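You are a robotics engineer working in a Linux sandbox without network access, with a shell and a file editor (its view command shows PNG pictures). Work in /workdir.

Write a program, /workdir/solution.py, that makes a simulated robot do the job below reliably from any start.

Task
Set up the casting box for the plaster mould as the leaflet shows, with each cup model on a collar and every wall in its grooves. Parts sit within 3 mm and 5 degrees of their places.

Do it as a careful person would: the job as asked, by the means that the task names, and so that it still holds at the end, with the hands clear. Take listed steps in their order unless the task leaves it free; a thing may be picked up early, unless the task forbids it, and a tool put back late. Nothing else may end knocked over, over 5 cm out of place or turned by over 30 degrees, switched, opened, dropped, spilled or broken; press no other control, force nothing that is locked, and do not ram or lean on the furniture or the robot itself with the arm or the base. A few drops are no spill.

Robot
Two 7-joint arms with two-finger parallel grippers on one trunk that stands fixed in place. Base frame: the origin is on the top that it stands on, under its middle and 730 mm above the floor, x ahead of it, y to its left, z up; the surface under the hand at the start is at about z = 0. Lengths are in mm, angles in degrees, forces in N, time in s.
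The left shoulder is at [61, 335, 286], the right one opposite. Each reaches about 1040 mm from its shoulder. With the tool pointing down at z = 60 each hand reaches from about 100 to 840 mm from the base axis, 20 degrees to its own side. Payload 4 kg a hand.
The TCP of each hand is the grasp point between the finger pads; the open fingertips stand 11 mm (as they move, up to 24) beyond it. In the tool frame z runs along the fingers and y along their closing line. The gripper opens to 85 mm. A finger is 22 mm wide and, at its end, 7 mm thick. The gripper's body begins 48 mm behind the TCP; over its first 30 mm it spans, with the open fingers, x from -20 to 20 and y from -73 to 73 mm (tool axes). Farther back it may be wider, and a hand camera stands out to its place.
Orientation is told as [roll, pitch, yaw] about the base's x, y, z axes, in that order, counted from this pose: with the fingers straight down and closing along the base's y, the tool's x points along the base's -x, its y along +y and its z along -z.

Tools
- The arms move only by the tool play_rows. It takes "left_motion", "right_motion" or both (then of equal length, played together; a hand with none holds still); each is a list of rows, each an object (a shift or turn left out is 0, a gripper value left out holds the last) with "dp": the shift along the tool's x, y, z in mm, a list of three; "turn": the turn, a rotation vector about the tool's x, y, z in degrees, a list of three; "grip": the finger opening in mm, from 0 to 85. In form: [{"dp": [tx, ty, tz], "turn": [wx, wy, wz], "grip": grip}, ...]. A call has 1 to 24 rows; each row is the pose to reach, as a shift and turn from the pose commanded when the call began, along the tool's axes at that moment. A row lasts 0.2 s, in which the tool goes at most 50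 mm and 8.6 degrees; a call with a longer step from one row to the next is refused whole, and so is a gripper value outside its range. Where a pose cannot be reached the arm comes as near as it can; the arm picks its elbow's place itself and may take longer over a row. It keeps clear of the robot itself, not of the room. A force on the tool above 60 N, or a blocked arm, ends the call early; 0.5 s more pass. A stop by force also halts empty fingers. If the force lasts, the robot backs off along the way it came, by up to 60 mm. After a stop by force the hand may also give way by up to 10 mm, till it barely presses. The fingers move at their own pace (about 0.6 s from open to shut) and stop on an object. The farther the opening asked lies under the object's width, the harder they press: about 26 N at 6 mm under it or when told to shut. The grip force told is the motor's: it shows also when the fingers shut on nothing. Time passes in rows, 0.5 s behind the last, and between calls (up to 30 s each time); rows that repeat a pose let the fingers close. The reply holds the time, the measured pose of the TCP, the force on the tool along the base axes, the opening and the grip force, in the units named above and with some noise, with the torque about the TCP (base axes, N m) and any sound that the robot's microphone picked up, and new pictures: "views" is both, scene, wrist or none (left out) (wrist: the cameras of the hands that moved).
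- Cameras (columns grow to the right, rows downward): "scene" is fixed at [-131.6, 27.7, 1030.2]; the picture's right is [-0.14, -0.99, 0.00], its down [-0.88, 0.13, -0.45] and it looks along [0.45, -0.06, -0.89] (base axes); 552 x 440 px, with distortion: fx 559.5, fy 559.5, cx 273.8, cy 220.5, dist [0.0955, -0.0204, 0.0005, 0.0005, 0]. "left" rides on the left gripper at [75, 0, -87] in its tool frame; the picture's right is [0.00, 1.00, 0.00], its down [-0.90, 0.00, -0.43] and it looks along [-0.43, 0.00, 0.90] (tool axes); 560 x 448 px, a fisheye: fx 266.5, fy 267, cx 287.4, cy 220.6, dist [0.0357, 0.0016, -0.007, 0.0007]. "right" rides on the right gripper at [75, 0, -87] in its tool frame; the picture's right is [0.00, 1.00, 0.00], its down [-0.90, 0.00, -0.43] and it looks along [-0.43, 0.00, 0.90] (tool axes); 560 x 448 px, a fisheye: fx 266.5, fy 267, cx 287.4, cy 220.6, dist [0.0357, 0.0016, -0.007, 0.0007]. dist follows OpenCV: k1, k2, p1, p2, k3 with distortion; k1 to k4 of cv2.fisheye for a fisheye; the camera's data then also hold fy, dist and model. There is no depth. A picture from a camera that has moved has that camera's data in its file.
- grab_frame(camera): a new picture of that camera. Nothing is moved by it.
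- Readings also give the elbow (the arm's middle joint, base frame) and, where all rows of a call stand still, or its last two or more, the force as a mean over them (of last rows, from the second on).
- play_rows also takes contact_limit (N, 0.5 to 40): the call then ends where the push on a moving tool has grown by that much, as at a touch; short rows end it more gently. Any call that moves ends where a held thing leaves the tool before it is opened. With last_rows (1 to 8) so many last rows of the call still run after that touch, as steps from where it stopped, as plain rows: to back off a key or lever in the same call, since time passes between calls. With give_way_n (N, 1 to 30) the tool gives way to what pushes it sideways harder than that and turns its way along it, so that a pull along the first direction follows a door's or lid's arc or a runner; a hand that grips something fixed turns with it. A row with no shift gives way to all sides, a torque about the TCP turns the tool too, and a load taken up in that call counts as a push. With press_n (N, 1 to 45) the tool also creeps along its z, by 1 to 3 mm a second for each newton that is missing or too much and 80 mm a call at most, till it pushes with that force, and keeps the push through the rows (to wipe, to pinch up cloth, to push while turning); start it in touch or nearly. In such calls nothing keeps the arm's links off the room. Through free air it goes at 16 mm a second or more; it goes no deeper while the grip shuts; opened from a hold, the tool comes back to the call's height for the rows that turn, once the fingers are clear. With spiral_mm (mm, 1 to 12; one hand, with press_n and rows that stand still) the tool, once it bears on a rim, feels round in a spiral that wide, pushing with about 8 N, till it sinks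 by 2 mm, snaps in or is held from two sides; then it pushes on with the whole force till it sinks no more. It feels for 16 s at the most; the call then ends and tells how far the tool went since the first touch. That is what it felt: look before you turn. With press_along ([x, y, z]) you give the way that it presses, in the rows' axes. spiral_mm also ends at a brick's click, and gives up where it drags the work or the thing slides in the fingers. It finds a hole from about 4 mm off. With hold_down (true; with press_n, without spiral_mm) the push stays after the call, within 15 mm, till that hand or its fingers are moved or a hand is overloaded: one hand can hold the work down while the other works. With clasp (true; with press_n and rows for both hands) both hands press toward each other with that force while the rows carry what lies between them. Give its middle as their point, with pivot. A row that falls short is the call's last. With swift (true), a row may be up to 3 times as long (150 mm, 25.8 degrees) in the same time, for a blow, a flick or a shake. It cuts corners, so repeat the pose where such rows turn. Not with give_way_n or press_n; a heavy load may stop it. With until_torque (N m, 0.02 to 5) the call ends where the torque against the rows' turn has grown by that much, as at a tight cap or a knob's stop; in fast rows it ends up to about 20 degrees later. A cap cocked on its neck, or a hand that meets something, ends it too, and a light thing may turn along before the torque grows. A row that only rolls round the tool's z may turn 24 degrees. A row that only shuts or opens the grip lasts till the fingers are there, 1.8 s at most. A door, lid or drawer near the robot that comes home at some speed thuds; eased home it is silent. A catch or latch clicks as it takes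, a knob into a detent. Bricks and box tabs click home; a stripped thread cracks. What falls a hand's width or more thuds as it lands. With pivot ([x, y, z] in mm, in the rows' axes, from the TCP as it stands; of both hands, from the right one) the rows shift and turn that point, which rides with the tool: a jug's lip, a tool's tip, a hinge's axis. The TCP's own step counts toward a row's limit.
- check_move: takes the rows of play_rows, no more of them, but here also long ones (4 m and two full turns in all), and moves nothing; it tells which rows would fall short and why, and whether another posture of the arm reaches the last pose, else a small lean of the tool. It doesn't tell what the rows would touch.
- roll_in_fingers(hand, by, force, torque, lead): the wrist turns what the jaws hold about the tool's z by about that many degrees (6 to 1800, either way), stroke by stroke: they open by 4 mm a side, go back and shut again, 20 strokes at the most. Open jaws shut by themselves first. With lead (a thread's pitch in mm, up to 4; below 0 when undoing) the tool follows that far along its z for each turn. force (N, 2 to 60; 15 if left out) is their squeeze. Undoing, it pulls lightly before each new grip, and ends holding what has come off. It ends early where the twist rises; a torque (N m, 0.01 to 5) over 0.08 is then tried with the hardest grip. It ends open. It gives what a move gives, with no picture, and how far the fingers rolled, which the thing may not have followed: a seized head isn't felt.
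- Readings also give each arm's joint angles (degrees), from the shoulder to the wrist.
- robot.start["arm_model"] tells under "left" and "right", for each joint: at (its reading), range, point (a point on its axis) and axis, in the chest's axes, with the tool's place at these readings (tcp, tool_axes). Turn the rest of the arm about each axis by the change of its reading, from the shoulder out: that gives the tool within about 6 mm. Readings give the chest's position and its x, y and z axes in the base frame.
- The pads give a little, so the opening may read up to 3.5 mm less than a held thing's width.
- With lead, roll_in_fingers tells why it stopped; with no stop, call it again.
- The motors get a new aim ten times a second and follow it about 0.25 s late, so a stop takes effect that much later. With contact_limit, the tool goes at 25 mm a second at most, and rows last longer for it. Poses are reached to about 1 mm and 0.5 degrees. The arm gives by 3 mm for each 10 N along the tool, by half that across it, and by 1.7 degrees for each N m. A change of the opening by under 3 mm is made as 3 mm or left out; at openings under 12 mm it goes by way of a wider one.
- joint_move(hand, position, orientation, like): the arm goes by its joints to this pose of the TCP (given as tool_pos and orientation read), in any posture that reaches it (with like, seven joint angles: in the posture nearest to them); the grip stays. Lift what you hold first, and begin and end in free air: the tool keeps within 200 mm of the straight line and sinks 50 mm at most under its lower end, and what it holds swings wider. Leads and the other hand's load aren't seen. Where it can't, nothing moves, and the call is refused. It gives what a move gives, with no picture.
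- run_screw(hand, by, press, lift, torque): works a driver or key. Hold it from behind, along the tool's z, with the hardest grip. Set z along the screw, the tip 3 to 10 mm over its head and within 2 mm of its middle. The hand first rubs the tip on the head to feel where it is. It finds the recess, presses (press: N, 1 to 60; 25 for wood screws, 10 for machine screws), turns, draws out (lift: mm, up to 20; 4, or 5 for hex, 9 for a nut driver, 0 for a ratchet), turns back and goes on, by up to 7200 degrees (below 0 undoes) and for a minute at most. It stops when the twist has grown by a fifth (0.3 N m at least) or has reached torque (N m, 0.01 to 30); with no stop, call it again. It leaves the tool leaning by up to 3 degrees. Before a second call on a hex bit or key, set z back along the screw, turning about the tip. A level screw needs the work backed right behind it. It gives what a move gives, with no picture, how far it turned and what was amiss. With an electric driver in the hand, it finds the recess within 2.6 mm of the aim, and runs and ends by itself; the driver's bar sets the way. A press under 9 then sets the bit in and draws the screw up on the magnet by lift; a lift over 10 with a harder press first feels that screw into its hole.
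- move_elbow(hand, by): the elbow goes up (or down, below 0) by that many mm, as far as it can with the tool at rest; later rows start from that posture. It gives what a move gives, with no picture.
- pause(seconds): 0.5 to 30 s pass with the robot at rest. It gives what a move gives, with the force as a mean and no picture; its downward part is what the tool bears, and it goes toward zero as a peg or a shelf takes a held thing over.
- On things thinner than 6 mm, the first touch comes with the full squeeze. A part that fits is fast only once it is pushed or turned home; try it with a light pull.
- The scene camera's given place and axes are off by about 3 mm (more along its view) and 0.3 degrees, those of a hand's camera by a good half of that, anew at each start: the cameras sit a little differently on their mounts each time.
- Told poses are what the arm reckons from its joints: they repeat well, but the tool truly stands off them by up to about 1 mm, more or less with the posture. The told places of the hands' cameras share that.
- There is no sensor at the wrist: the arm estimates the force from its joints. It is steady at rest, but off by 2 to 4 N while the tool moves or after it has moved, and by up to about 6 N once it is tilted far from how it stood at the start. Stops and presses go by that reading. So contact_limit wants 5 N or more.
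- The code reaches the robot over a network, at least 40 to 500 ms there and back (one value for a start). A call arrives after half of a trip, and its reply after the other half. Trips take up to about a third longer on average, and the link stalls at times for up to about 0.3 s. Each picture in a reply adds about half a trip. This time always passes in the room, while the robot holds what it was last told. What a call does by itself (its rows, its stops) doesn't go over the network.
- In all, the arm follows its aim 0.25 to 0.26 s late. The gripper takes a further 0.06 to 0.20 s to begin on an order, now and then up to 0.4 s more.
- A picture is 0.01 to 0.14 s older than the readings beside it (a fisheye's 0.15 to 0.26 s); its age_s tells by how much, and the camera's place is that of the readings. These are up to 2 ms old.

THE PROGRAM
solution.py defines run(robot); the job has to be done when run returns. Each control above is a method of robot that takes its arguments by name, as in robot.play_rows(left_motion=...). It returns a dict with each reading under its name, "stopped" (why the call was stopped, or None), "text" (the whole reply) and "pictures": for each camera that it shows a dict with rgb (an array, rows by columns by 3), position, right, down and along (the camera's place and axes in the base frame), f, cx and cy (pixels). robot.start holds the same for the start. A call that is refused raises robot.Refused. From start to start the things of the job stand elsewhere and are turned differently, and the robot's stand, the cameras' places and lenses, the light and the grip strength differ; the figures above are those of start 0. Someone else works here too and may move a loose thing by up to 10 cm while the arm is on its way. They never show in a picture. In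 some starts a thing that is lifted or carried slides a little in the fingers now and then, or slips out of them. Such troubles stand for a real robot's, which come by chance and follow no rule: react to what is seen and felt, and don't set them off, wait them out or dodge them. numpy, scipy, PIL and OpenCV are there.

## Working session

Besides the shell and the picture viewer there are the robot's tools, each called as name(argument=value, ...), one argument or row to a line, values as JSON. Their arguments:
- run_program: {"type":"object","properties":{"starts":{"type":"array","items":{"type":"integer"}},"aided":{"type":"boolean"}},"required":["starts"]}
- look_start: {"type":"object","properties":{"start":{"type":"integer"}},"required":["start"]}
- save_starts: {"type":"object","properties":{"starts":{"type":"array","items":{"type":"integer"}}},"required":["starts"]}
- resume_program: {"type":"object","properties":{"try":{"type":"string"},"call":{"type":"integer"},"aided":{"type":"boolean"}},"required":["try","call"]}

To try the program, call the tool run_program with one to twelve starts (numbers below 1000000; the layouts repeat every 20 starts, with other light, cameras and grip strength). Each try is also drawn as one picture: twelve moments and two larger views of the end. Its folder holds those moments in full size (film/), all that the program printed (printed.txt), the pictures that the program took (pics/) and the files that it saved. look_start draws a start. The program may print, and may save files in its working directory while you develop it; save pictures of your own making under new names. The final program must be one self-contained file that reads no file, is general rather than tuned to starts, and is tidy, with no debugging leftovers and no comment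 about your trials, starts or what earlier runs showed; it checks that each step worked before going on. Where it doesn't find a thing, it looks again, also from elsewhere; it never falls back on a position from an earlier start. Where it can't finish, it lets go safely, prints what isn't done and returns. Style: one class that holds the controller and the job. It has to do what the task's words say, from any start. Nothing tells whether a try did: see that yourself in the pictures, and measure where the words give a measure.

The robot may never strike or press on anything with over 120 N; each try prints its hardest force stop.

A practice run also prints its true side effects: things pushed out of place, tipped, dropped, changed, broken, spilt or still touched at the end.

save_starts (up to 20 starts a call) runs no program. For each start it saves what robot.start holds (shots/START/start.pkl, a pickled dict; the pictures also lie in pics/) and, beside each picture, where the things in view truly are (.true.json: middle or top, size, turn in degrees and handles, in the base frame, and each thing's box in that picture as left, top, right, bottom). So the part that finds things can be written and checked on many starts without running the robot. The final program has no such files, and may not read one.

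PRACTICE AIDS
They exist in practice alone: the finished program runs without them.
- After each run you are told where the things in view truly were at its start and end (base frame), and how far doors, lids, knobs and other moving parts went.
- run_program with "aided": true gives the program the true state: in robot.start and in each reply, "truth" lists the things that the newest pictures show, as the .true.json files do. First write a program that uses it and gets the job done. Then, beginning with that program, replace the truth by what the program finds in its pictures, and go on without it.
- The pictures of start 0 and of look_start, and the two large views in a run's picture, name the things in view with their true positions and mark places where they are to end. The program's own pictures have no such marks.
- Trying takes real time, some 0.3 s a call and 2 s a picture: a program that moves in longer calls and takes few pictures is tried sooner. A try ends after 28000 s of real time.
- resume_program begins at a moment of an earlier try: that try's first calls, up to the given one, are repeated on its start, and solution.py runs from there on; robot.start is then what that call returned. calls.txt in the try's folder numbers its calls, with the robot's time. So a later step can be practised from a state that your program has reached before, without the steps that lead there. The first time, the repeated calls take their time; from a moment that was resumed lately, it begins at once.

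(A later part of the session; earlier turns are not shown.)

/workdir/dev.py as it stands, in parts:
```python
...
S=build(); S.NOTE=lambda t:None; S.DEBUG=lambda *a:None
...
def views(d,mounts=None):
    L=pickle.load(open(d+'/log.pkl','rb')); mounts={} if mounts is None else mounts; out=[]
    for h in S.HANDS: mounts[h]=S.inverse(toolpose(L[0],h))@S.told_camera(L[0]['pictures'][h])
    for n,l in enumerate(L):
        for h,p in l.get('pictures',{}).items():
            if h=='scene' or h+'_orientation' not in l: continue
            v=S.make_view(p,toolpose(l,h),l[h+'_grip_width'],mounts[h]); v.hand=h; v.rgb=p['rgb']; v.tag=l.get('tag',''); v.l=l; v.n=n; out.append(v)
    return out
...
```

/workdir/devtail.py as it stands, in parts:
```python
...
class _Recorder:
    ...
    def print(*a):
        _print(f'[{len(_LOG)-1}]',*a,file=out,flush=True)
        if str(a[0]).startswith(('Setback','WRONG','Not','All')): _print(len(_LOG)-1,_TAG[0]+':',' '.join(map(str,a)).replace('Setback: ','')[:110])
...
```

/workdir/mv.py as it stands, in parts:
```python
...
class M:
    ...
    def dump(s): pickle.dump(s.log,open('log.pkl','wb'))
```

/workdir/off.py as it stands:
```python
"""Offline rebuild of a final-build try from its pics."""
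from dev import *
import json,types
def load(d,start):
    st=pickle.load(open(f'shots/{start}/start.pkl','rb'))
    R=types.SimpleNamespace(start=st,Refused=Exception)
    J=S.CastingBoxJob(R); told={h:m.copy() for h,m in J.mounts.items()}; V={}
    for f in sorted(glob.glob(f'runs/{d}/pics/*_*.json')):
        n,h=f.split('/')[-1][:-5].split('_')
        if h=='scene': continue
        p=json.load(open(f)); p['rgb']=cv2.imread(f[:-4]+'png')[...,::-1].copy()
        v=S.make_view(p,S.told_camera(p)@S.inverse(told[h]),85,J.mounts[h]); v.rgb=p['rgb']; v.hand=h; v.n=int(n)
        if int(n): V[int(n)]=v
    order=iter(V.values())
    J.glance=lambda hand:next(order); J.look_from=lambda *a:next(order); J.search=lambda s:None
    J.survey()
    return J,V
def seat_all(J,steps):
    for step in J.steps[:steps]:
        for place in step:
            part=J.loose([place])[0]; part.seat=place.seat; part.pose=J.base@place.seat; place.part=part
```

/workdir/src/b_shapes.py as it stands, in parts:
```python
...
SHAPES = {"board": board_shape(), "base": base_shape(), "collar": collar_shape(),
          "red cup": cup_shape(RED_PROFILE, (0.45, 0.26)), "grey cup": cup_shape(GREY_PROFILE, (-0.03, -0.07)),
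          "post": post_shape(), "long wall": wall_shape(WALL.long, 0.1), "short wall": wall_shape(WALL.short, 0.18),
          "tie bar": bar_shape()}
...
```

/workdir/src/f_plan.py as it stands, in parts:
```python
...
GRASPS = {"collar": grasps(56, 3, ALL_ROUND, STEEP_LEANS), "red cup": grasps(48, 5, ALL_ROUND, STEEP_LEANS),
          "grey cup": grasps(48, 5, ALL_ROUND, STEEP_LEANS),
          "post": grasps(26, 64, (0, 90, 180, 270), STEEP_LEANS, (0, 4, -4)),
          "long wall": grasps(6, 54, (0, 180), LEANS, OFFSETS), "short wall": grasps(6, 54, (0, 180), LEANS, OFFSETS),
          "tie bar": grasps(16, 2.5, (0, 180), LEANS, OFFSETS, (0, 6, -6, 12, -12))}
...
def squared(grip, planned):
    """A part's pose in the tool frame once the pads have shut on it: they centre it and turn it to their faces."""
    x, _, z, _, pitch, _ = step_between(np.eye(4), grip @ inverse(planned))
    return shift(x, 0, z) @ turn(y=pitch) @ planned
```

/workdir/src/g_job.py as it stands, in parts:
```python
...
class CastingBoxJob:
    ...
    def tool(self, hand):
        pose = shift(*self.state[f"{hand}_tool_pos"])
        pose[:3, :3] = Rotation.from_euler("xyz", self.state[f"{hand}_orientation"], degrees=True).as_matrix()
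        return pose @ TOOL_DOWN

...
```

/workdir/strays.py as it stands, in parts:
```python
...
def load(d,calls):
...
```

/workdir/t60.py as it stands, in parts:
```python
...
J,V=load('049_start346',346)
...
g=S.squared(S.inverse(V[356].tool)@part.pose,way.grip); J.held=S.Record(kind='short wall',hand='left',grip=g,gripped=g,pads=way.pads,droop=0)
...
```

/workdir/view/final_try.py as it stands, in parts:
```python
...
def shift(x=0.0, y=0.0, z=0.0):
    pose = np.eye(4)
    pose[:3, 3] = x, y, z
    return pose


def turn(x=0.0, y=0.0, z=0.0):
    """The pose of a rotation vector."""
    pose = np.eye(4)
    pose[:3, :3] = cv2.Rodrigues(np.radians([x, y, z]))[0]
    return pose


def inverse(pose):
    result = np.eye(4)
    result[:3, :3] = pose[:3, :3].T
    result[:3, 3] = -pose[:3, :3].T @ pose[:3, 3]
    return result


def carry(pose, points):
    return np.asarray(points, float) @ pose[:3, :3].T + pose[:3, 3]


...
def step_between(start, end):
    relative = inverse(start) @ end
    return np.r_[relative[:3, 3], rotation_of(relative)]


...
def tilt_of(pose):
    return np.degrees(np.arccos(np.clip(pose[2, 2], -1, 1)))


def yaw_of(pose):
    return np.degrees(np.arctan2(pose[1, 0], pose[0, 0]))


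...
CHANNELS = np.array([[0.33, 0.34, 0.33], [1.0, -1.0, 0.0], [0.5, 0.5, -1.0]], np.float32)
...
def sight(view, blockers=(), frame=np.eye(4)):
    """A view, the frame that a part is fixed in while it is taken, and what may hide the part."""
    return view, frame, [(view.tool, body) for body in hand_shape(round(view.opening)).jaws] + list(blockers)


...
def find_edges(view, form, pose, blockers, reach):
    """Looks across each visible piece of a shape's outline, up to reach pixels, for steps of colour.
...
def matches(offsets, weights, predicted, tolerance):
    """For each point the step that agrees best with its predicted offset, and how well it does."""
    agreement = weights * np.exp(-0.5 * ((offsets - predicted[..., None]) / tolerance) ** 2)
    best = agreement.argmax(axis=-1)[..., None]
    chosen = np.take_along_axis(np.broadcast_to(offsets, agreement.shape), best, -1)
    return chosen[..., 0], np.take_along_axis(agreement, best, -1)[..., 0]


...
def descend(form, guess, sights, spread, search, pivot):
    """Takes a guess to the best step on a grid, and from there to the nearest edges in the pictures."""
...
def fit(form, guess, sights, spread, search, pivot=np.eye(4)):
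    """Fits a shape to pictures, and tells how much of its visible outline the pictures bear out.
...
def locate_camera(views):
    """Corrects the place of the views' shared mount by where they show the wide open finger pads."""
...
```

View /workdir/view/a.png

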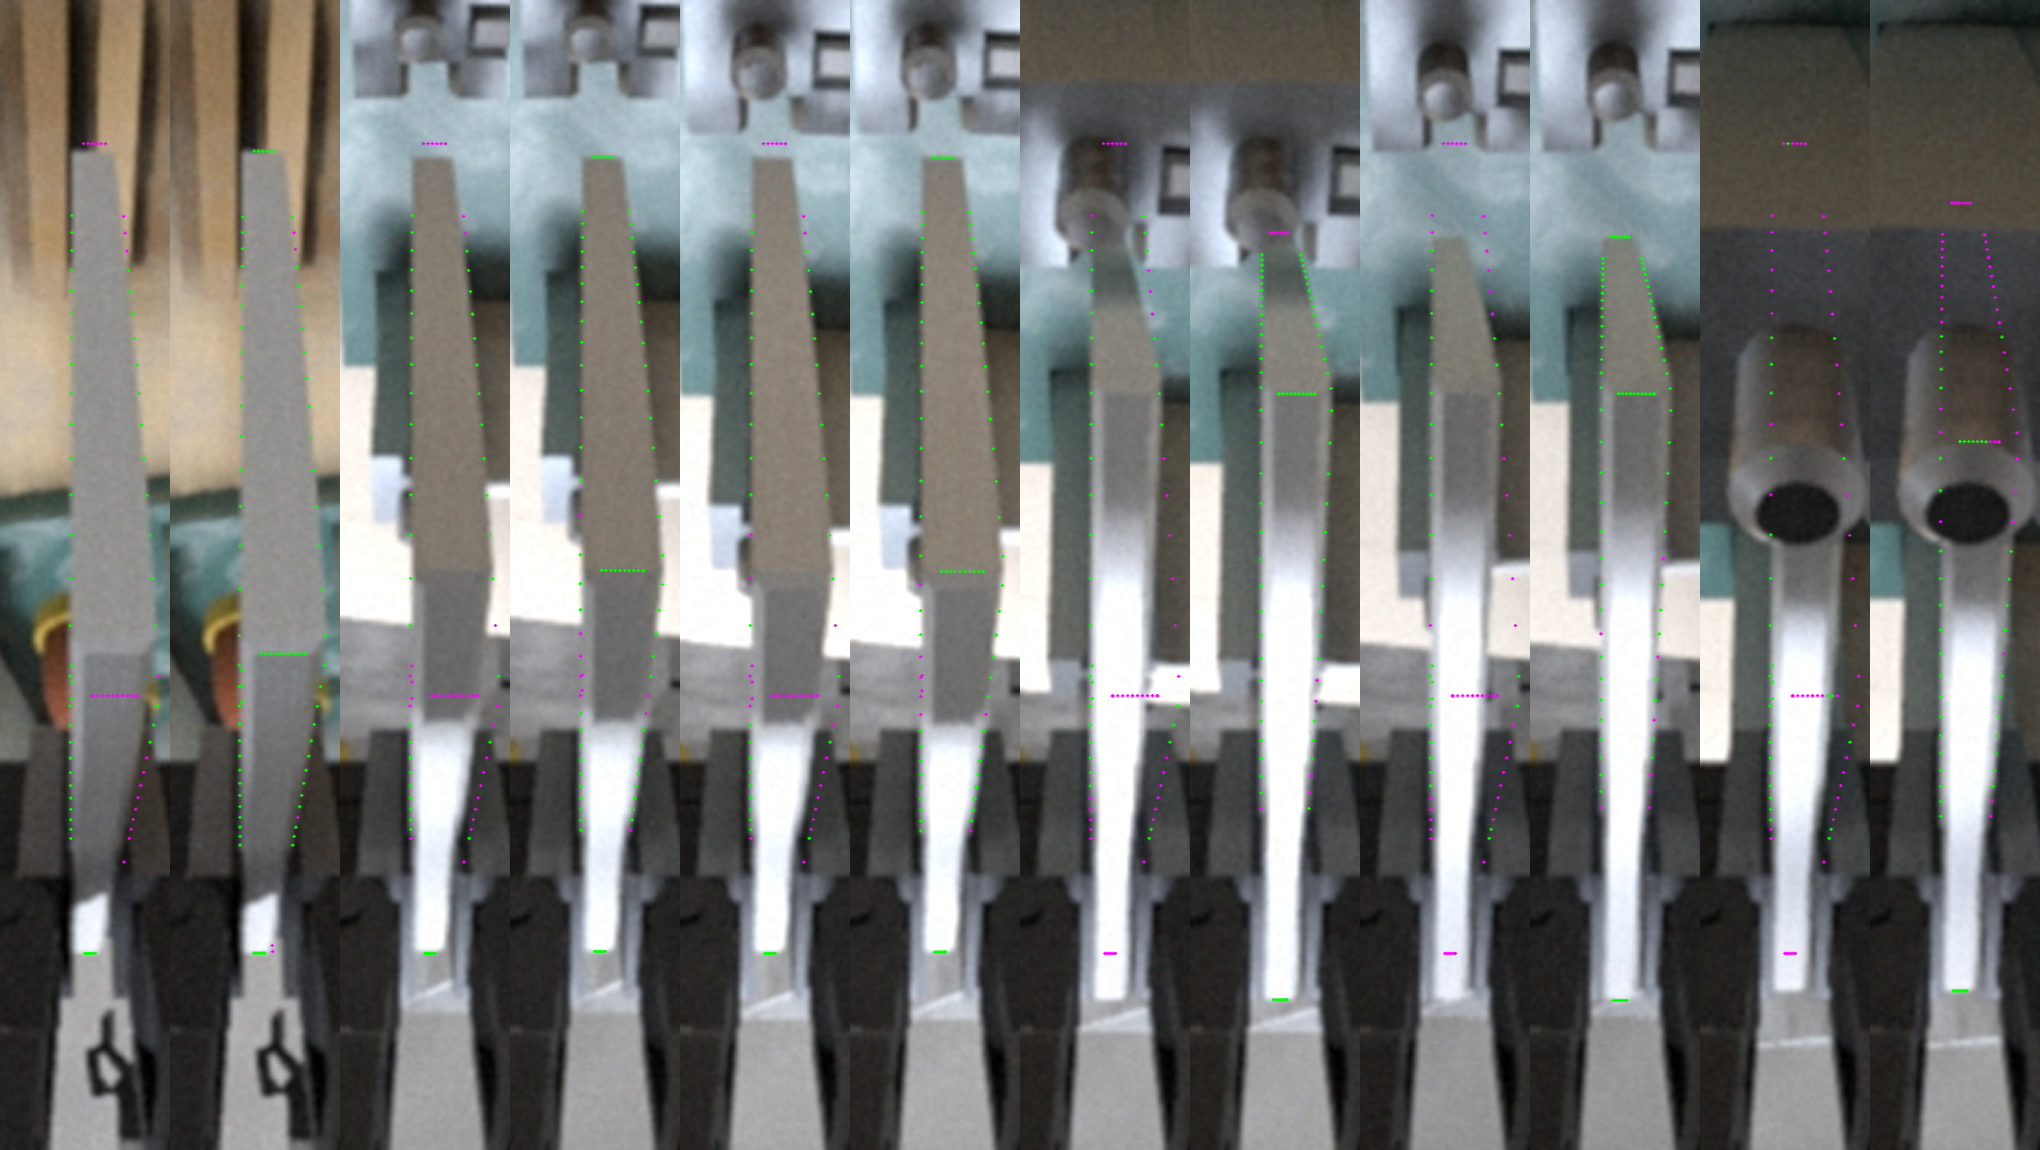

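```bash
cd /workdir && cat wallset.py; cat t54.py; ls runs | sed 's/_start.*//' | uniq -c | tr '\n' ' '; ls shots | tr '\n' ' '; ls runs/0*/log.pkl | wc -l; du -sh runs; df -h . | tail -1; cat runs/049_start346/pics/365_left.json
```

```text
# collects pictures of held walls with the grip they were taken with
from dev import *
import os
out=[]
for d in sys.argv[1:]:
    V=views(d); 
    for h in S.HANDS:
        own=[v for v in V if v.hand==h and v.tag=='survey' and v.n>2]
        if own: S.locate_camera(own)
    grip=None
    for v in V:
        if 'wall' not in v.tag: continue
        kind=v.tag.split(' ',1)[1]
        if v.tag.startswith('approach'):
            last=v
        elif v.tag.split()[0] in ('carry','hover','lower'):
            lean=180-S.tilt_of(last.tool)
            way=min(S.GRASPS[kind].ways,key=lambda w:S.tilt_of(last.tool@w.grip)+0.01*w.cost)
            pic={k:getattr(v,k) for k in ('tool','opening','mount','size','focal','centre','lens','rgb')}
            pre={k:getattr(last,k) for k in ('tool','opening','mount','size','focal','centre','lens','rgb')}
            out.append((d[5:],v.n,v.tag,kind,way.grip,way.pads,way.style,pic,pre))
pickle.dump(out,open('walls.pkl','wb')); print(len(out))
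from dev import *
import re,os
out=pickle.load(open('jms.pkl','rb'))
boards={}
def board_of(f):
    if f not in boards:
        t=f.replace('log.pkl','log.txt'); m=os.path.exists(t) and re.search(r'board \[\s*([-\d.]+)\s+([-\d.]+)',open(t).read())
        boards[f]=m and (float(m[1]),float(m[2]))
    return (360.5,3.2) if '048_' in f else boards[f]
def levelled(arm,a,b,s):
    q=a+s*(b-a); A,B,T=(S.forward(arm,x)[0] for x in (a,b,q))
    up=S.unit((1-s)*A[2,:3]+s*B[2,:3]); c=np.cross(up,T[2,:3]); ang=np.degrees(np.arcsin(min(1,np.linalg.norm(c))))
    return T@S.turn(*(S.unit(c)*ang)),ang
res=[]
for o in out:
    run=int(o['f'][5:8]); b=board_of(o['f'])
    if run<23 or not b or o['arm'][0] is None: continue
    arm=S.make_arm({'arm_model':o['arm'][0],'chest position':o['arm'][1],'chest axes':o['arm'][2]},o['h'])
    room=[(S.shift(*b),x) for x in (S.SHELF,*S.BRACKETS,*S.UPRIGHTS,S.SIDE_WALL,S.LEAFLET)]
    dev=levelled(arm,o['a'],o['b'],.5)[1]
    lean=[t for t in o['text'] if 'leant' in t]
    lin=lev=30
    if dev>0.7 or lean:
        for s in np.linspace(0,1,9):
            q=o['a']+s*(o['b']-o['a']); lin=min(lin,S.link_clearances(arm,q,room).min())
            q2=S.reach(arm,levelled(arm,o['a'],o['b'],s)[0],q,list(range(7)))
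            if q2 is not None: lev=min(lev,S.link_clearances(arm,q2,room).min())
    res.append((o['f'],o['n'],dev,lin,lev,lean))
pickle.dump(res,open('t54.pkl','wb'))
print(len(res),np.percentile([r[2] for r in res],[50,75,90,97,99]))
cache={}
for f,n,dev,lin,lev,lean in res:
    if lean or lev<3:
        if f not in cache: cache={f:[(l['tag'],) for l in pickle.load(open(f,'rb'))]}
        print(f[5:-8],n,cache[f][n][0],'dev %.1f lin %.0f lev %.0f'%(dev,lin,lev),lean)
      1 002       2 013       4 014       6 015       2 018       1 021       2 022       6 023       6 024       2 025       8 026       4 027       4 028       4 029      12 030       8 031       8 032       6 033       1 034       1 035       1 036       1 037       8 038       4 040       4 041       8 042       8 043       8 044       8 045       2 047       1 048       8 049 0 1 10 102 103 105 106 109 11 114 115 116 12 120 122 129 13 134 135 136 14 149 15 155 16 169 17 175 18 189 19 195 2 3 301 302 304 333 337 346 4 5 6 7 8 9 80
12G	runs
/dev/vda        252G   16G   66G  20% /
{"position": [300.4, 176.2, 244.6], "right": [0.2082, -0.9781, -0.0036], "down": [-0.4839, -0.1062, 0.8687], "along": [-0.85, -0.1791, -0.4954], "f": 266.5, "cx": 287.4, "cy": 220.6, "fy": 267.0, "dist": [0.0357, 0.0016, -0.007, 0.0007], "model": "fisheye", "age_s": 0.165}
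```

```bash
cd /workdir && cat > wallset2.py <<'E'
# collects pictures of held walls with the grip they were taken with
from dev import *
import os
out=[]
K=('tool','opening','mount','size','focal','centre','lens','rgb')
for f in sorted(glob.glob('runs/0*/log.pkl'))[int(sys.argv[1])::2]:
    d=f[:-8]
    if int(d[5:8])<23: continue
    try: V=views(d)
    except Exception as e: print(d,e); continue
    ok=True
    for h in S.HANDS:
        own=[v for v in V if v.hand==h and v.tag=='survey' and v.n>2]
        if own: S.locate_camera(own)
        else: ok=False
    if not ok: continue
    app=[]; g=None
    for v in V:
        if 'wall' not in v.tag: app=[]; continue
        kind=v.tag.split(' ',1)[1]
        if v.tag.startswith('approach'): app.append(v); g=None
        elif v.tag.split()[0] in ('carry','hover','lower') and v.opening<9:
            if g is None:
                last=app[-1]; best=None
                ways=[w for w in S.GRASPS[kind].ways if S.tilt_of(last.tool@w.grip)<4 and w.style[2]==0]
                for w in ways:
                    pose=last.tool@w.grip
                    pose=S.shift(*pose[:2,3],24)@S.turn(z=S.yaw_of(pose))
                    r=S.fit(S.SHAPES[kind],pose,[S.sight(u) for u in app[-3:]],(4,4,.3,1,.1,3),(3,3,0,0,0,0))
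                    if best is None or r.support>best[0].support: best=(r,w)
                if best is None: print(d,v.n,'no way'); app=[]; break
                r,way=best; g=S.squared(S.inverse(last.tool)@r.pose,way.grip); first=v.n; sup=r.support
            out.append(dict(d=d[5:],n=v.n,first=first,tag=v.tag,kind=kind,g=g,pads=way.pads,style=way.style,sup=sup,off=S.step_between(way.grip,g),pic={k:getattr(v,k) for k in K}))
    print(d,len(out),flush=True)
pickle.dump(out,open(f'/tmp/walls{sys.argv[1]}.pkl','wb'))
E
(OMP_NUM_THREADS=1 python wallset2.py 0 > o1.txt 2>&1 & OMP_NUM_THREADS=1 python wallset2.py 1 > o2.txt 2>&1; wait); tail -3 o1.txt o2.txt
```

```text
bash: 28512 Killed                     OMP_NUM_THREADS=1 python wallset2.py 1 > o2.txt 2>&1
tail: option used in invalid context -- 3
```

```bash
cd /workdir && tail -n 3 o1.txt; tail -n 3 o2.txt; free -m; OMP_NUM_THREADS=1 python wallset2.py 1 > o2.txt 2>&1; tail -n 3 o2.txt
```

```text
runs/041_start12 256
runs/041_start7 256
runs/047_start337 270
runs/026_start63 85
runs/026_start67 97
runs/026_start78 109
               total        used        free      shared  buff/cache   available
Mem:            3984         445        1661          13        2105        3539
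Swap:              0           0           0
runs/041_start3 224
runs/047_start333 236
runs/048_start337 'left'
```

```bash
cd /workdir && cat > wl.py <<'E'
from dev import *
from itertools import product
def loadset():
    return sum((pickle.load(open(f'/tmp/walls{i}.pkl','rb')) for i in (0,1,2) if glob.glob(f'/tmp/walls{i}.pkl')),[])
def mkview(p):
    v=S.Record(**p); v.channels=np.asarray(p['rgb'],np.float32)@S.CHANNELS.T; return v
def corners(v,kind,pose):
    """agreement of the long edges and of each corner"""
    form=S.SHAPES[kind]; e=S.find_edges(v,form,v.tool@pose,S.sight(v)[2],3)
    if not len(e.points): return 0,[]
    a=S.matches(e.offsets,e.weights,np.zeros(len(e.points)),1.0)[1]
    loc=S.carry(S.inverse(v.tool@pose),e.points); L=form.edges[:,0].max()
    tr=(np.abs(np.abs(loc[:,0])-L)<0.01)&(np.abs(loc[:,1])<2.9)
    out=[]
    for sx in (-1,1):
        for z in (0,84):
            m=tr&(loc[:,0]*sx>0)&(np.abs(loc[:,2]-z)<0.01)
            if m.sum()>=3: out.append(round(float(a[m].mean()),2))
    return round(float(a[~tr].mean()),2),out
E
cat > add346.py <<'E'
exec(open('t60.py').read().split('from itertools')[0])
K=('tool','opening','mount','size','focal','centre','lens','rgb')
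out=[dict(d='049_start346',n=n,first=360,tag='x short wall',kind='short wall',g=g,pads=way.pads,style=way.style,sup=.7,off=np.zeros(6),pic={k:getattr(V[n],k) for k in K}) for n in (360,364,365,375,378)]
exec(open('t55.py').read())
out+=[dict(d='045_start333',n=n,first=289,tag='x long wall',kind='long wall',g=g,pads=way.pads,style=way.style,sup=.7,off=np.zeros(6),pic={k:getattr(V[n],k) for k in K}) for n in (289,293,294,304,306,315,317,327,329)]
pickle.dump(out,open('/tmp/walls2.pkl','wb'))
E
python add346.py > /dev/null; cat > t61.py <<'E'
from wl import *
W=loadset(); res={}
import time
for i,w in enumerate(W):
    if i%2!=int(sys.argv[1]): continue
    v=mkview(w['pic']); form=S.SHAPES[w['kind']]; g,pads=w['g'],w['pads']; sights=[S.sight(v,[],v.tool)]
    tight=S.fit(form,g,sights,(0.7,0.5,0.7,0.1,0.4,0.1),(0,0,0,0,0,0),pads)
    near=S.fit(form,g,sights,(2,0.5,4,0.1,0.5,0.1),(3,0,6,0,0,0),pads)
    fits=[]
    for slid,tip in product((-10,0,10,20,30),(-30,-20,-10,0,10,20,30)):
        guess=g@pads@S.turn(y=tip)@S.inverse(pads)@S.shift(z=-slid)
        f=S.descend(form,guess,sights,(3,0.5,6,0.1,5,0.1),np.array((3,0,6,0,5.,0)),pads)
        fits.append(f)
    pack=lambda f:(f.support,f.count,S.step_between(g@pads,f.pose@pads),corners(v,w['kind'],f.pose),f.pose)
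    res[i]=(pack(tight),pack(near),[pack(f) for f in sorted(fits,key=lambda f:-f.support)[:6]])
pickle.dump(res,open(f'/tmp/res{sys.argv[1]}.pkl','wb'))
E
time (OMP_NUM_THREADS=1 python t61.py 0 & OMP_NUM_THREADS=1 python t61.py 1; wait)
```

```text
real	3m54.562s
user	7m17.182s
sys	0m2.064s
```

```bash
cd /workdir && cat > t62.py <<'E'
from wl import *
W=loadset(); res={**pickle.load(open('/tmp/res0.pkl','rb')),**pickle.load(open('/tmp/res1.pkl','rb'))}
print(len(W))
f=lambda r:'%.2f n%d x%.1f z%.1f t%.1f %s'%(r[0],r[1],r[2][0],r[2][2],r[2][4],r[3])
same=0
for i,w in enumerate(W):
    tight,near,fits=res[i]; b=fits[0]
    if b[0]<tight[0]+0.08 : same+=1; continue
    print(i,w['d'],w['n'],w['tag'][:7],w['style'][:2],'| T',f(tight),'| B',f(b))
print(same)
E
python t62.py
```

```text
520
0 023_start35 224 carry l (0, 0) | T 0.62 n73 x0.1 z0.1 t0.0 (0.68, [0.96]) | B 0.81 n77 x-3.0 z-16.4 t1.9 (0.89, [0.95])
1 023_start35 228 carry l (0, 0) | T 0.61 n73 x0.1 z0.1 t0.0 (0.66, [0.97]) | B 0.77 n83 x-2.1 z-12.7 t-0.0 (0.85, [0.97])
2 023_start35 229 hover l (0, 0) | T 0.63 n75 x-1.0 z0.2 t-0.0 (0.68, [0.97]) | B 0.75 n82 x-3.7 z-12.7 t1.5 (0.82, [0.97])
5 023_start35 250 hover l (0, 0) | T 0.56 n73 x0.2 z0.2 t0.1 (0.79, [0.0]) | B 0.69 n76 x-3.0 z-3.2 t4.8 (0.76, [0.91])
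6 023_start35 271 carry s (-15, 0) | T 0.56 n100 x0.4 z0.2 t-0.2 (0.84, [0.99, 0.17]) | B 0.67 n85 x0.6 z1.3 t0.4 (0.83, [0.99, 0.89])
9 023_start35 281 lower s (-15, 0) | T 0.14 n87 x1.0 z0.4 t0.2 (0.32, [0.04, 0.46]) | B 0.38 n99 x18.1 z-29.0 t-27.1 (0.34, [0.86, 0.77, 0.99])
10 023_start35 295 carry s (-35, -15) | T 0.28 n72 x0.4 z0.3 t0.1 (0.71, [0.02, 0.15, 0.01]) | B 0.72 n86 x2.8 z-18.4 t0.6 (0.88, [0.99, 0.88, 0.99])
11 023_start35 300 carry s (-35, -15) | T 0.44 n72 x0.3 z0.7 t-0.7 (0.67, [0.04, 0.49, 0.9]) | B 0.72 n86 x3.1 z-18.6 t0.5 (0.86, [0.94, 0.94, 0.99])
12 023_start35 301 hover s (-35, -15) | T 0.45 n72 x0.3 z1.4 t-0.8 (0.67, [0.02, 0.49, 0.93]) | B 0.72 n86 x3.3 z-18.8 t0.4 (0.87, [0.96, 0.94, 1.0])
13 023_start35 305 lower s (-35, -15) | T 0.34 n74 x-0.1 z-0.0 t-0.8 (0.46, [0.2, 0.42, 0.98]) | B 0.64 n88 x5.1 z-18.6 t-18.4 (0.76, [0.88, 0.81, 0.99])
14 023_start35 307 hover s (-35, -15) | T 0.32 n72 x0.4 z0.5 t-0.4 (0.49, [0.14, 0.22, 0.99]) | B 0.69 n88 x9.0 z-20.5 t-19.9 (0.84, [0.86, 0.85, 0.99])
15 023_start35 311 lower s (-35, -15) | T 0.35 n72 x0.3 z1.2 t-0.2 (0.5, [0.02, 0.42, 0.99]) | B 0.58 n62 x1.8 z15.7 t3.9 (0.59, [0.74, 0.98, 1.0])
16 023_start35 313 hover s (-35, -15) | T 0.35 n71 x0.3 z1.2 t-0.1 (0.47, [0.15, 0.45, 0.99]) | B 0.54 n64 x-0.7 z15.2 t4.2 (0.52, [0.75, 0.99, 0.99])
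17 023_start35 317 lower s (-35, -15) | T 0.38 n70 x0.5 z1.2 t-0.1 (0.51, [0.46, 0.31, 0.98]) | B 0.59 n60 x2.6 z14.8 t4.3 (0.57, [0.94, 0.97, 0.99])
18 023_start35 319 hover s (-35, -15) | T 0.36 n73 x-0.2 z0.2 t-0.9 (0.48, [0.22, 0.47, 0.97]) | B 0.52 n64 x0.8 z14.4 t4.6 (0.56, [0.45, 0.96, 1.0])
19 023_start35 323 lower s (-35, -15) | T 0.35 n72 x0.0 z1.1 t-0.8 (0.54, [0.02, 0.35, 0.97]) | B 0.56 n60 x2.9 z15.2 t4.2 (0.55, [0.73, 0.98, 1.0])
20 023_start35 325 hover s (-35, -15) | T 0.34 n72 x0.0 z1.1 t-0.7 (0.5, [0.17, 0.36, 0.96]) | B 0.55 n88 x14.9 z-20.6 t-29.3 (0.69, [0.37, 0.87, 0.99])
21 023_start35 329 lower s (-35, -15) | T 0.37 n72 x-0.3 z1.4 t-0.9 (0.47, [0.66, 0.25, 0.95]) | B 0.53 n65 x1.4 z15.0 t4.3 (0.55, [0.64, 0.96, 0.99])
22 023_start44 217 carry l (0, 0) | T 0.71 n89 x-0.0 z0.1 t0.0 (0.78, [0.97]) | B 0.80 n102 x-2.9 z-14.0 t-1.9 (0.89, [0.97])
23 023_start44 220 carry l (0, 0) | T 0.59 n82 x0.6 z-1.0 t-0.2 (0.69, [0.65]) | B 0.67 n85 x0.7 z-4.7 t-0.3 (0.74, [0.96])
33 023_start44 286 carry s (-25, 0) | T 0.64 n82 x0.4 z-0.1 t0.1 (0.93, [0.98, 0.29, 0.75]) | B 0.73 n82 x0.8 z0.3 t0.9 (0.91, [0.99, 0.97, 0.76])
34 023_start44 287 hover s (-25, 0) | T 0.61 n82 x0.5 z-0.2 t0.1 (0.93, [0.98, 0.27, 0.55]) | B 0.73 n82 x0.9 z0.3 t0.9 (0.95, [0.98, 0.98, 0.57])
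35 023_start48 215 carry l (0, 0) | T 0.66 n74 x-0.2 z0.1 t0.0 (0.73, [0.95]) | B 0.82 n77 x-3.2 z-14.8 t0.7 (0.92, [0.96])
38 023_start48 235 carry l (0, 0) | T 0.71 n73 x0.1 z0.1 t0.1 (0.77, [0.99]) | B 0.83 n77 x-2.9 z-15.2 t0.8 (0.92, [0.98])
47 024_start35 225 carry l (0, 0) | T 0.64 n73 x0.1 z0.0 t-0.0 (0.7, [0.96]) | B 0.81 n77 x-3.0 z-16.4 t1.9 (0.9, [0.95])
48 024_start35 229 carry l (0, 0) | T 0.64 n73 x0.1 z0.1 t0.1 (0.69, [0.97]) | B 0.75 n78 x-0.9 z-6.7 t-4.6 (0.82, [0.97])
53 024_start35 271 carry s (-15, 0) | T 0.53 n100 x0.1 z-0.1 t-0.1 (0.83, [1.0, 0.11, 0.44]) | B 0.61 n98 x0.6 z0.3 t0.7 (0.82, [1.0, 0.87, 0.44])
59 024_start52 216 carry l (0, 0) | T 0.69 n75 x0.2 z0.2 t0.1 (0.77, [0.98]) | B 0.83 n85 x-3.3 z-14.6 t1.9 (0.92, [0.98])
62 024_start52 236 carry l (0, 0) | T 0.70 n79 x0.2 z0.2 t0.1 (0.75, [0.97]) | B 0.84 n83 x-3.1 z-13.9 t0.1 (0.93, [0.97])
71 024_start56 217 carry l (0, 0) | T 0.64 n75 x0.1 z0.2 t0.1 (0.7, [0.96]) | B 0.79 n79 x-2.0 z-12.4 t-0.3 (0.88, [0.96])
74 024_start56 237 carry l (0, 0) | T 0.65 n75 x0.2 z0.1 t0.1 (0.71, [0.96]) | B 0.79 n79 x-2.0 z-12.7 t-0.3 (0.87, [0.96])
83 026_start53 216 carry l (0, 0) | T 0.68 n75 x0.0 z0.1 t0.0 (0.75, [0.97]) | B 0.81 n86 x-3.4 z-15.6 t1.0 (0.88, [0.97])
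86 026_start53 236 carry l (0, 0) | T 0.70 n74 x-0.0 z0.3 t0.1 (0.77, [0.96]) | B 0.81 n78 x-3.4 z-15.5 t1.4 (0.9, [0.96])
92 026_start53 281 carry s (-25, 0) | T 0.62 n82 x0.6 z-0.2 t0.1 (0.9, [0.98, 0.1, 0.99]) | B 0.72 n80 x0.9 z0.4 t0.9 (0.88, [0.99, 0.83, 0.99])
95 026_start62 219 carry l (0, 0) | T 0.64 n75 x0.1 z0.1 t0.1 (0.7, [0.94]) | B 0.79 n83 x-2.3 z-11.3 t-0.7 (0.88, [0.94])
98 026_start62 239 carry l (0, 0) | T 0.64 n75 x0.0 z-0.1 t-0.0 (0.7, [0.95]) | B 0.77 n81 x-2.8 z-12.5 t-0.6 (0.86, [0.95])
99 026_start62 242 carry l (0, 0) | T 0.66 n75 x0.0 z-0.0 t-0.0 (0.72, [0.94]) | B 0.76 n75 x-1.2 z1.4 t-11.4 (0.84, [0.94])
100 026_start62 243 hover l (0, 0) | T 0.65 n75 x0.0 z-0.0 t-0.0 (0.71, [0.95]) | B 0.77 n78 x-2.8 z-12.6 t0.5 (0.86, [0.95])
104 026_start62 284 carry s (-25, -15) | T 0.59 n82 x0.6 z-0.0 t-0.1 (0.87, [0.96, 0.04, 0.99]) | B 0.72 n80 x0.9 z0.5 t0.5 (0.88, [0.98, 0.8, 0.99])
107 026_start64 228 carry l (0, 0) | T 0.63 n73 x0.2 z0.2 t0.1 (0.68, [0.94]) | B 0.80 n83 x-2.0 z-12.6 t-0.1 (0.89, [0.94])
110 026_start64 248 carry l (0, 0) | T 0.61 n73 x0.1 z0.1 t0.0 (0.66, [0.93]) | B 0.78 n83 x-2.0 z-12.7 t0.0 (0.88, [0.93])
121 026_start70 218 carry l (0, 0) | T 0.71 n74 x0.1 z0.0 t0.0 (0.78, [0.97]) | B 0.81 n90 x-3.0 z-14.7 t-0.0 (0.9, [0.97])
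124 026_start70 238 carry l (0, 0) | T 0.71 n75 x-0.0 z0.1 t0.0 (0.78, [0.96]) | B 0.83 n92 x-3.3 z-14.9 t0.3 (0.93, [0.96])
133 028_start10 409 carry l (0, 0) | T 0.69 n74 x0.1 z0.2 t0.1 (0.76, [0.96]) | B 0.81 n88 x-2.5 z-13.8 t0.4 (0.9, [0.96])
136 028_start10 429 carry l (0, 0) | T 0.69 n74 x0.2 z0.1 t0.1 (0.76, [0.95]) | B 0.82 n88 x-2.9 z-15.5 t1.5 (0.91, [0.95])
146 029_start10 436 carry l (0, 0) | T 0.71 n74 x0.2 z0.1 t0.1 (0.78, [0.96]) | B 0.81 n88 x-2.4 z-14.1 t0.5 (0.9, [0.96])
149 029_start10 456 carry l (0, 0) | T 0.72 n74 x0.2 z0.1 t0.1 (0.79, [0.96]) | B 0.81 n88 x-2.1 z-13.0 t-0.3 (0.9, [0.95])
158 030_start80 220 carry l (0, 0) | T 0.66 n87 x0.0 z0.4 t0.1 (0.73, [0.96]) | B 0.75 n100 x-2.1 z-13.1 t-0.6 (0.83, [0.96])
162 030_start80 243 carry l (0, 0) | T 0.63 n83 x0.1 z-0.6 t-0.1 (0.7, [0.94]) | B 0.78 n110 x-4.1 z-10.9 t9.8 (0.86, [0.94, 0.94])
163 030_start80 244 hover l (0, 0) | T 0.64 n84 x-1.1 z-0.3 t-0.1 (0.71, [0.92]) | B 0.75 n116 x-5.7 z-11.0 t10.6 (0.84, [0.92, 0.93])
171 031_start126 226 carry l (0, 0) | T 0.62 n77 x1.1 z-0.8 t-0.1 (0.67, [0.97]) | B 0.85 n100 x-3.3 z-23.4 t0.6 (0.94, [0.97])
172 031_start126 230 carry l (0, 0) | T 0.67 n77 x1.2 z-1.2 t-0.2 (0.73, [0.98]) | B 0.77 n100 x-3.0 z-22.9 t-0.2 (0.85, [0.98])
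173 031_start126 231 hover l (0, 0) | T 0.62 n76 x0.4 z-1.1 t-0.2 (0.67, [0.98]) | B 0.72 n82 x-1.0 z-7.7 t1.2 (0.79, [0.98])
174 031_start126 236 lower l (0, 0) | T 0.76 n77 x-0.1 z-1.1 t-0.3 (0.83, [1.0]) | B 0.84 n80 x-1.1 z-6.0 t0.2 (0.93, [1.0])
178 031_start126 275 carry s (15, 0) | T 0.68 n53 x-0.2 z0.1 t0.0 (0.82, [0.98]) | B 0.76 n85 x-1.8 z-0.1 t4.3 (0.93, [0.98, 0.98])
184 031_start131 219 carry l (0, 0) | T 0.66 n74 x0.1 z0.2 t0.1 (0.72, [0.97]) | B 0.83 n79 x-2.9 z-13.6 t0.0 (0.92, [0.97])
187 031_start131 239 carry l (0, 0) | T 0.68 n74 x0.1 z0.1 t0.1 (0.74, [0.96]) | B 0.82 n79 x-3.0 z-14.1 t0.1 (0.92, [0.96])
196 031_start154 221 carry l (0, 0) | T 0.59 n74 x-0.1 z0.1 t-0.0 (0.64, [0.95]) | B 0.79 n78 x-2.8 z-12.4 t0.8 (0.88, [0.95])
199 031_start154 241 carry l (0, 0) | T 0.64 n74 x0.0 z0.2 t0.0 (0.7, [0.96]) | B 0.77 n78 x-2.7 z-11.8 t1.1 (0.85, [0.96])
206 031_start154 289 carry s (-15, 0) | T 0.63 n98 x0.1 z-0.3 t-0.2 (0.87, [0.95, 0.18, 0.99]) | B 0.73 n98 x-0.3 z-0.7 t-0.9 (0.89, [0.96, 0.9, 0.99])
207 031_start154 290 hover s (-15, 0) | T 0.63 n98 x0.1 z-0.2 t-0.1 (0.87, [0.96, 0.23, 0.99]) | B 0.71 n98 x-0.3 z-0.6 t-0.9 (0.88, [0.97, 0.84, 0.99])
209 031_start215 229 carry l (0, 0) | T 0.69 n81 x0.3 z0.3 t0.1 (0.77, [0.96]) | B 0.80 n97 x-2.7 z-14.7 t-0.2 (0.89, [0.96])
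210 031_start215 230 hover l (0, 0) | T 0.71 n81 x0.3 z0.3 t0.1 (0.79, [0.96]) | B 0.81 n96 x-2.8 z-15.1 t-0.2 (0.9, [0.96])
226 033_start247 263 carry s (0, 0) | T 0.62 n79 x0.0 z0.2 t-0.0 (0.75, [0.99, 0.94]) | B 0.72 n76 x8.2 z-6.2 t-13.4 (0.88, [0.93, 0.94])
232 033_start260 217 carry l (0, 0) | T 0.65 n73 x0.1 z0.1 t0.1 (0.7, [0.97]) | B 0.82 n77 x-3.1 z-16.4 t1.6 (0.91, [0.97])
256 047_start337 220 carry l (0, 0) | T 0.70 n74 x0.3 z0.3 t0.1 (0.76, [0.96]) | B 0.82 n88 x-2.4 z-12.8 t0.2 (0.91, [0.96])
259 047_start337 244 carry l (0, 0) | T 0.70 n74 x0.1 z0.1 t0.0 (0.77, [0.99]) | B 0.80 n90 x-2.7 z-13.1 t-0.9 (0.9, [0.99])
267 047_start337 301 carry s (-15, 0) | T 0.49 n93 x-0.3 z-0.9 t-0.3 (0.81, [0.98, 0.38, 0.01]) | B 0.70 n91 x0.4 z-4.0 t-0.6 (0.89, [0.98, 0.68, 0.99])
268 047_start337 302 hover s (-15, 0) | T 0.53 n93 x-0.2 z-1.0 t-0.3 (0.82, [0.98, 0.64, 0.04]) | B 0.69 n92 x1.0 z-3.7 t0.3 (0.88, [0.98, 0.66, 0.99])
269 047_start337 311 lower s (-15, 0) | T 0.23 n82 x-0.2 z-0.6 t-0.1 (0.45, [0.06, 0.37]) | B 0.46 n90 x3.6 z-3.5 t2.1 (0.57, [0.09, 0.93, 0.99])
270 023_start41 230 carry l (0, 0) | T 0.69 n75 x0.6 z0.1 t0.1 (0.75, [0.97]) | B 0.81 n96 x-2.5 z-15.4 t1.1 (0.88, [0.97])
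273 023_start41 250 carry l (0, 0) | T 0.71 n76 x0.1 z0.2 t0.1 (0.78, [0.97]) | B 0.79 n93 x-2.8 z-14.4 t1.1 (0.87, [0.97])
279 023_start41 308 carry s (15, 0) | T 0.59 n50 x0.1 z0.1 t-0.0 (0.71, [0.94]) | B 0.74 n87 x-2.6 z-14.5 t4.4 (0.91, [0.95, 0.94])
285 023_start45 238 carry l (0, 0) | T 0.70 n75 x0.1 z0.1 t0.0 (0.77, [0.95]) | B 0.82 n84 x-2.2 z-12.1 t-1.3 (0.91, [0.95])
294 023_start49 218 carry l (0, 0) | T 0.66 n73 x0.2 z0.2 t0.1 (0.72, [0.95]) | B 0.82 n77 x-3.1 z-16.5 t2.2 (0.91, [0.95])
295 023_start49 221 carry l (0, 0) | T 0.67 n74 x0.3 z0.2 t0.1 (0.73, [0.94]) | B 0.75 n76 x-1.8 z-11.5 t-1.8 (0.83, [0.95])
296 023_start49 222 hover l (0, 0) | T 0.69 n75 x-0.1 z0.2 t0.1 (0.77, [0.96]) | B 0.77 n109 x-4.4 z-8.7 t10.9 (0.86, [0.96, 0.96])
297 023_start49 238 carry l (0, 0) | T 0.65 n73 x0.1 z0.2 t0.1 (0.71, [0.95]) | B 0.82 n76 x-2.7 z-14.5 t0.5 (0.91, [0.95])
298 023_start49 241 carry l (0, 0) | T 0.68 n74 x0.1 z0.3 t0.1 (0.83, [0.52]) | B 0.79 n72 x1.3 z2.0 t-0.6 (0.88, [0.9])
306 024_start46 228 carry l (0, 0) | T 0.73 n74 x0.3 z0.1 t0.1 (0.78, [0.98]) | B 0.83 n82 x-2.1 z-13.0 t-0.5 (0.93, [0.98])
318 024_start59 219 carry l (0, 0) | T 0.71 n74 x0.2 z0.1 t0.1 (0.76, [0.97]) | B 0.82 n87 x-3.1 z-16.4 t1.4 (0.91, [0.97])
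321 024_start59 239 carry l (0, 0) | T 0.70 n74 x-0.0 z0.2 t0.1 (0.77, [0.95]) | B 0.81 n87 x-3.4 z-16.0 t1.6 (0.91, [0.95])
327 024_start59 273 lower s (0, 0) | T 0.39 n80 x-0.5 z-0.4 t0.6 (0.51, [0.44, 0.98]) | B 0.52 n48 x5.1 z4.2 t-21.5 (0.7, [0.7])
331 026_start61 221 carry l (0, 0) | T 0.68 n74 x0.1 z-0.1 t0.0 (0.74, [0.96]) | B 0.82 n77 x-2.8 z-15.0 t0.1 (0.9, [0.96])
334 026_start61 241 carry l (0, 0) | T 0.63 n73 x0.1 z0.0 t0.0 (0.69, [0.97]) | B 0.83 n79 x-2.3 z-11.7 t-2.6 (0.92, [0.96])
343 026_start63 227 carry l (0, 0) | T 0.71 n76 x0.1 z0.2 t0.0 (0.78, [0.97]) | B 0.81 n77 x-2.5 z-13.2 t-0.1 (0.9, [0.97])
346 026_start63 247 carry l (0, 0) | T 0.69 n76 x0.2 z0.1 t0.0 (0.75, [0.97]) | B 0.83 n77 x-2.4 z-13.8 t-0.3 (0.92, [0.97])
355 026_start67 214 carry l (0, 0) | T 0.71 n74 x0.1 z0.1 t0.0 (0.78, [0.98]) | B 0.81 n78 x-2.3 z-11.5 t-1.1 (0.9, [0.98])
358 026_start67 234 carry l (0, 0) | T 0.71 n74 x0.2 z0.3 t0.1 (0.79, [0.98]) | B 0.81 n85 x-2.6 z-13.1 t0.3 (0.9, [0.98])
367 026_start78 234 carry l (0, 0) | T 0.65 n73 x0.0 z0.2 t0.0 (0.72, [0.94]) | B 0.79 n77 x-2.9 z-14.5 t0.2 (0.88, [0.94])
373 026_start78 278 carry s (0, 0) | T 0.58 n79 x-0.2 z0.0 t-0.1 (0.7, [0.99, 0.94]) | B 0.69 n76 x9.1 z-8.3 t-14.2 (0.85, [0.93, 0.93])
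379 027_start2 293 carry l (0, 0) | T 0.71 n72 x0.1 z0.1 t0.1 (0.76, [0.97]) | B 0.81 n121 x-6.2 z-23.1 t9.5 (0.9, [0.97, 0.98])
381 027_start2 297 hover l (0, 0) | T 0.58 n74 x0.2 z0.2 t0.1 (0.75, [0.32]) | B 0.72 n114 x-4.7 z-4.7 t10.4 (0.79, [0.98, 0.98])
382 027_start2 314 carry l (0, -30) | T 0.38 n85 x-0.7 z0.1 t-0.0 (0.62, [0.01, 0.01]) | B 0.79 n84 x-3.1 z6.0 t-7.8 (0.87, [0.93, 0.93])
383 027_start2 317 carry l (0, -30) | T 0.43 n85 x-0.7 z0.1 t0.0 (0.67, [0.04, 0.0]) | B 0.84 n86 x-2.9 z4.8 t-7.8 (0.93, [0.97, 0.97])
384 027_start2 318 hover l (0, -30) | T 0.42 n85 x-0.8 z0.1 t0.0 (0.66, [0.02, 0.0]) | B 0.80 n89 x-5.8 z-0.2 t0.0 (0.89, [0.9, 0.97])
388 027_start2 355 lower s (0, 0) | T 0.34 n80 x1.8 z-0.0 t-0.5 (0.57, [0.95, 0.05]) | B 0.65 n57 x-2.2 z-1.0 t-33.6 (0.79, [0.99])
392 027_start2 432 lower s (0, 0) | T 0.34 n80 x1.4 z-0.1 t-0.8 (0.56, [0.87, 0.14]) | B 0.62 n57 x-2.1 z-0.1 t-33.6 (0.75, [0.99])
393 029_start14 266 carry l (0, 0) | T 0.59 n78 x-0.2 z0.3 t0.1 (0.64, [0.96]) | B 0.78 n93 x-2.1 z-10.3 t-0.4 (0.86, [0.96])
394 029_start14 269 carry l (0, 0) | T 0.62 n77 x0.1 z0.0 t0.0 (0.67, [0.97]) | B 0.73 n98 x-1.4 z-10.1 t-3.2 (0.81, [0.98])
395 029_start14 270 hover l (0, 0) | T 0.51 n77 x0.1 z0.0 t0.0 (0.67, [0.25]) | B 0.69 n97 x-3.6 z-12.2 t-1.5 (0.76, [0.98])
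397 029_start14 276 hover l (0, 0) | T 0.52 n77 x0.1 z-0.0 t0.0 (0.66, [0.43]) | B 0.69 n98 x-1.0 z-14.0 t-0.8 (0.81, [0.62])
407 031_start125 242 carry l (0, 0) | T 0.72 n74 x0.1 z0.3 t0.1 (0.79, [1.0]) | B 0.83 n77 x-2.9 z-13.6 t0.1 (0.92, [1.0])
408 031_start125 245 carry l (0, 0) | T 0.68 n74 x0.8 z-0.7 t-0.1 (0.74, [0.98]) | B 0.80 n77 x-2.4 z-16.9 t-1.7 (0.88, [0.98])
411 031_start125 264 carry l (0, 0) | T 0.68 n74 x0.4 z0.3 t0.1 (0.74, [0.95]) | B 0.83 n77 x-2.7 z-13.8 t0.3 (0.93, [0.95])
420 031_start128 215 carry l (0, 0) | T 0.64 n73 x0.1 z0.1 t0.1 (0.7, [0.94]) | B 0.80 n77 x-2.9 z-13.3 t0.2 (0.89, [0.95])
423 031_start128 235 carry l (0, 0) | T 0.68 n73 x0.4 z0.1 t0.1 (0.73, [0.98]) | B 0.79 n77 x-2.7 z-13.9 t0.5 (0.88, [0.98])
426 031_start128 259 carry s (0, 0) | T 0.60 n80 x0.2 z0.2 t0.1 (0.74, [0.99, 0.93]) | B 0.71 n77 x8.2 z-3.0 t-13.9 (0.88, [0.93, 0.93])
432 031_start132 216 carry l (0, 0) | T 0.68 n73 x0.1 z0.3 t0.1 (0.74, [0.94]) | B 0.80 n79 x-2.0 z-13.4 t0.3 (0.9, [0.95])
435 031_start132 236 carry l (0, 0) | T 0.63 n73 x0.1 z0.3 t0.1 (0.69, [0.95]) | B 0.80 n79 x-1.9 z-13.3 t0.1 (0.89, [0.95])
445 031_start209 222 carry l (0, 0) | T 0.61 n86 x0.2 z0.1 t0.1 (0.67, [0.94]) | B 0.72 n109 x-3.7 z-6.9 t10.8 (0.8, [0.94, 0.95])
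446 031_start209 223 hover l (0, 0) | T 0.60 n86 x0.2 z0.1 t0.1 (0.66, [0.94]) | B 0.76 n111 x-4.2 z-9.3 t10.9 (0.84, [0.94, 0.94])
447 031_start209 239 carry l (0, 0) | T 0.71 n86 x0.1 z0.2 t0.1 (0.78, [0.97]) | B 0.79 n88 x-2.4 z-12.7 t-0.8 (0.88, [0.97])
456 033_start241 223 carry l (0, 0) | T 0.69 n79 x0.2 z0.1 t0.1 (0.76, [0.95]) | B 0.80 n79 x-2.0 z-10.3 t-1.8 (0.89, [0.95])
459 033_start241 243 carry l (0, 0) | T 0.70 n81 x0.0 z0.2 t0.1 (0.77, [0.95]) | B 0.80 n87 x-2.6 z-12.2 t-0.4 (0.89, [0.95])
468 033_start256 217 carry l (0, 0) | T 0.66 n74 x0.2 z0.2 t0.1 (0.72, [0.95]) | B 0.82 n78 x-2.6 z-15.1 t1.2 (0.91, [0.95])
471 033_start256 237 carry l (0, 0) | T 0.67 n74 x0.2 z0.1 t0.1 (0.72, [0.96]) | B 0.82 n78 x-1.7 z-11.4 t-1.6 (0.92, [0.96])
474 033_start256 275 carry s (0, 0) | T 0.39 n86 x0.5 z-0.3 t-0.0 (0.7, [0.01, 0.11]) | B 0.61 n58 x0.4 z-6.2 t-20.0 (0.78, [0.82])
475 033_start256 278 carry s (0, 0) | T 0.41 n86 x-0.3 z-0.5 t0.3 (0.66, [0.93, 0.05]) | B 0.70 n92 x3.0 z-7.4 t3.2 (0.85, [0.99, 0.96])
476 033_start256 279 hover s (0, 0) | T 0.49 n84 x1.1 z-0.3 t-0.1 (0.76, [0.97, 0.05]) | B 0.71 n84 x3.3 z-4.4 t1.6 (0.87, [0.98, 0.96])
477 033_start256 284 lower s (0, 0) | T 0.38 n84 x1.6 z0.0 t0.2 (0.59, [0.0, 0.69]) | B 0.46 n84 x3.1 z-2.5 t-1.1 (0.62, [0.74, 0.71])
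479 033_start256 300 carry s (-15, 0) | T 0.50 n98 x-0.3 z-1.0 t-0.3 (0.74, [0.9, 0.9, 0.02]) | B 0.72 n90 x1.2 z-3.9 t0.4 (0.88, [0.9, 0.91, 0.99])
480 033_start256 301 hover s (-15, 0) | T 0.52 n96 x-0.2 z-1.1 t-0.3 (0.72, [0.89, 0.82, 0.36]) | B 0.65 n92 x0.6 z-4.1 t-0.6 (0.86, [0.89, 0.88, 0.59])
481 033_start256 306 lower s (-15, 0) | T 0.25 n98 x-0.6 z-0.8 t-0.3 (0.42, [0.06, 0.43, 0.72]) | B 0.46 n52 x-5.9 z5.5 t-31.4 (0.51, [0.94])
482 033_start261 215 carry l (0, 0) | T 0.67 n74 x0.1 z0.4 t0.2 (0.73, [0.96]) | B 0.81 n77 x-2.3 z-12.3 t0.2 (0.9, [0.96])
485 033_start261 235 carry l (0, 0) | T 0.65 n74 x0.1 z0.3 t0.1 (0.71, [0.96]) | B 0.80 n78 x-2.3 z-12.7 t-0.2 (0.89, [0.96])
497 047_start333 239 carry l (0, 0) | T 0.56 n74 x0.2 z-0.1 t0.0 (0.6, [0.93]) | B 0.78 n78 x-2.4 z-11.6 t-1.1 (0.87, [0.93])
503 047_start333 292 carry s (-25, 0) | T 0.61 n82 x1.0 z-0.0 t0.0 (0.88, [0.97, 0.12, 0.97]) | B 0.69 n81 x1.4 z0.4 t0.7 (0.88, [0.98, 0.69, 0.97])
506 049_start346 360 x short (-35, 15) | T 0.49 n84 x1.0 z-0.1 t-0.1 (0.72, [0.94, 0.88, 0.14]) | B 0.66 n91 x0.7 z-1.2 t-1.7 (0.82, [0.96, 0.93, 0.82])
507 049_start346 364 x short (-35, 15) | T 0.38 n86 x0.2 z-0.2 t0.2 (0.64, [0.97, 0.07, 0.14]) | B 0.64 n92 x0.5 z-3.4 t-5.1 (0.82, [0.97, 0.96, 0.65])
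508 049_start346 365 x short (-35, 15) | T 0.36 n86 x0.2 z-0.2 t0.1 (0.62, [0.97, 0.02, 0.12]) | B 0.63 n92 x0.6 z-3.3 t-5.1 (0.82, [0.97, 0.96, 0.54])
509 049_start346 375 x short (-35, 15) | T 0.31 n83 x-0.6 z0.2 t0.4 (0.58, [0.03, 0.44, 0.42]) | B 0.63 n95 x2.5 z-2.6 t-21.4 (0.83, [0.97, 0.55, 0.67])
510 049_start346 378 x short (-35, 15) | T 0.22 n84 x0.2 z0.2 t0.1 (0.52, [0.04, 0.1, 0.24]) | B 0.63 n95 x1.7 z-2.3 t-20.9 (0.82, [0.91, 0.86, 0.66])
511 045_start333 289 x long  (0, 0) | T 0.58 n75 x0.1 z-0.1 t-0.0 (0.63, [0.94]) | B 0.77 n79 x-2.7 z-12.5 t-0.9 (0.86, [0.94])
386
```

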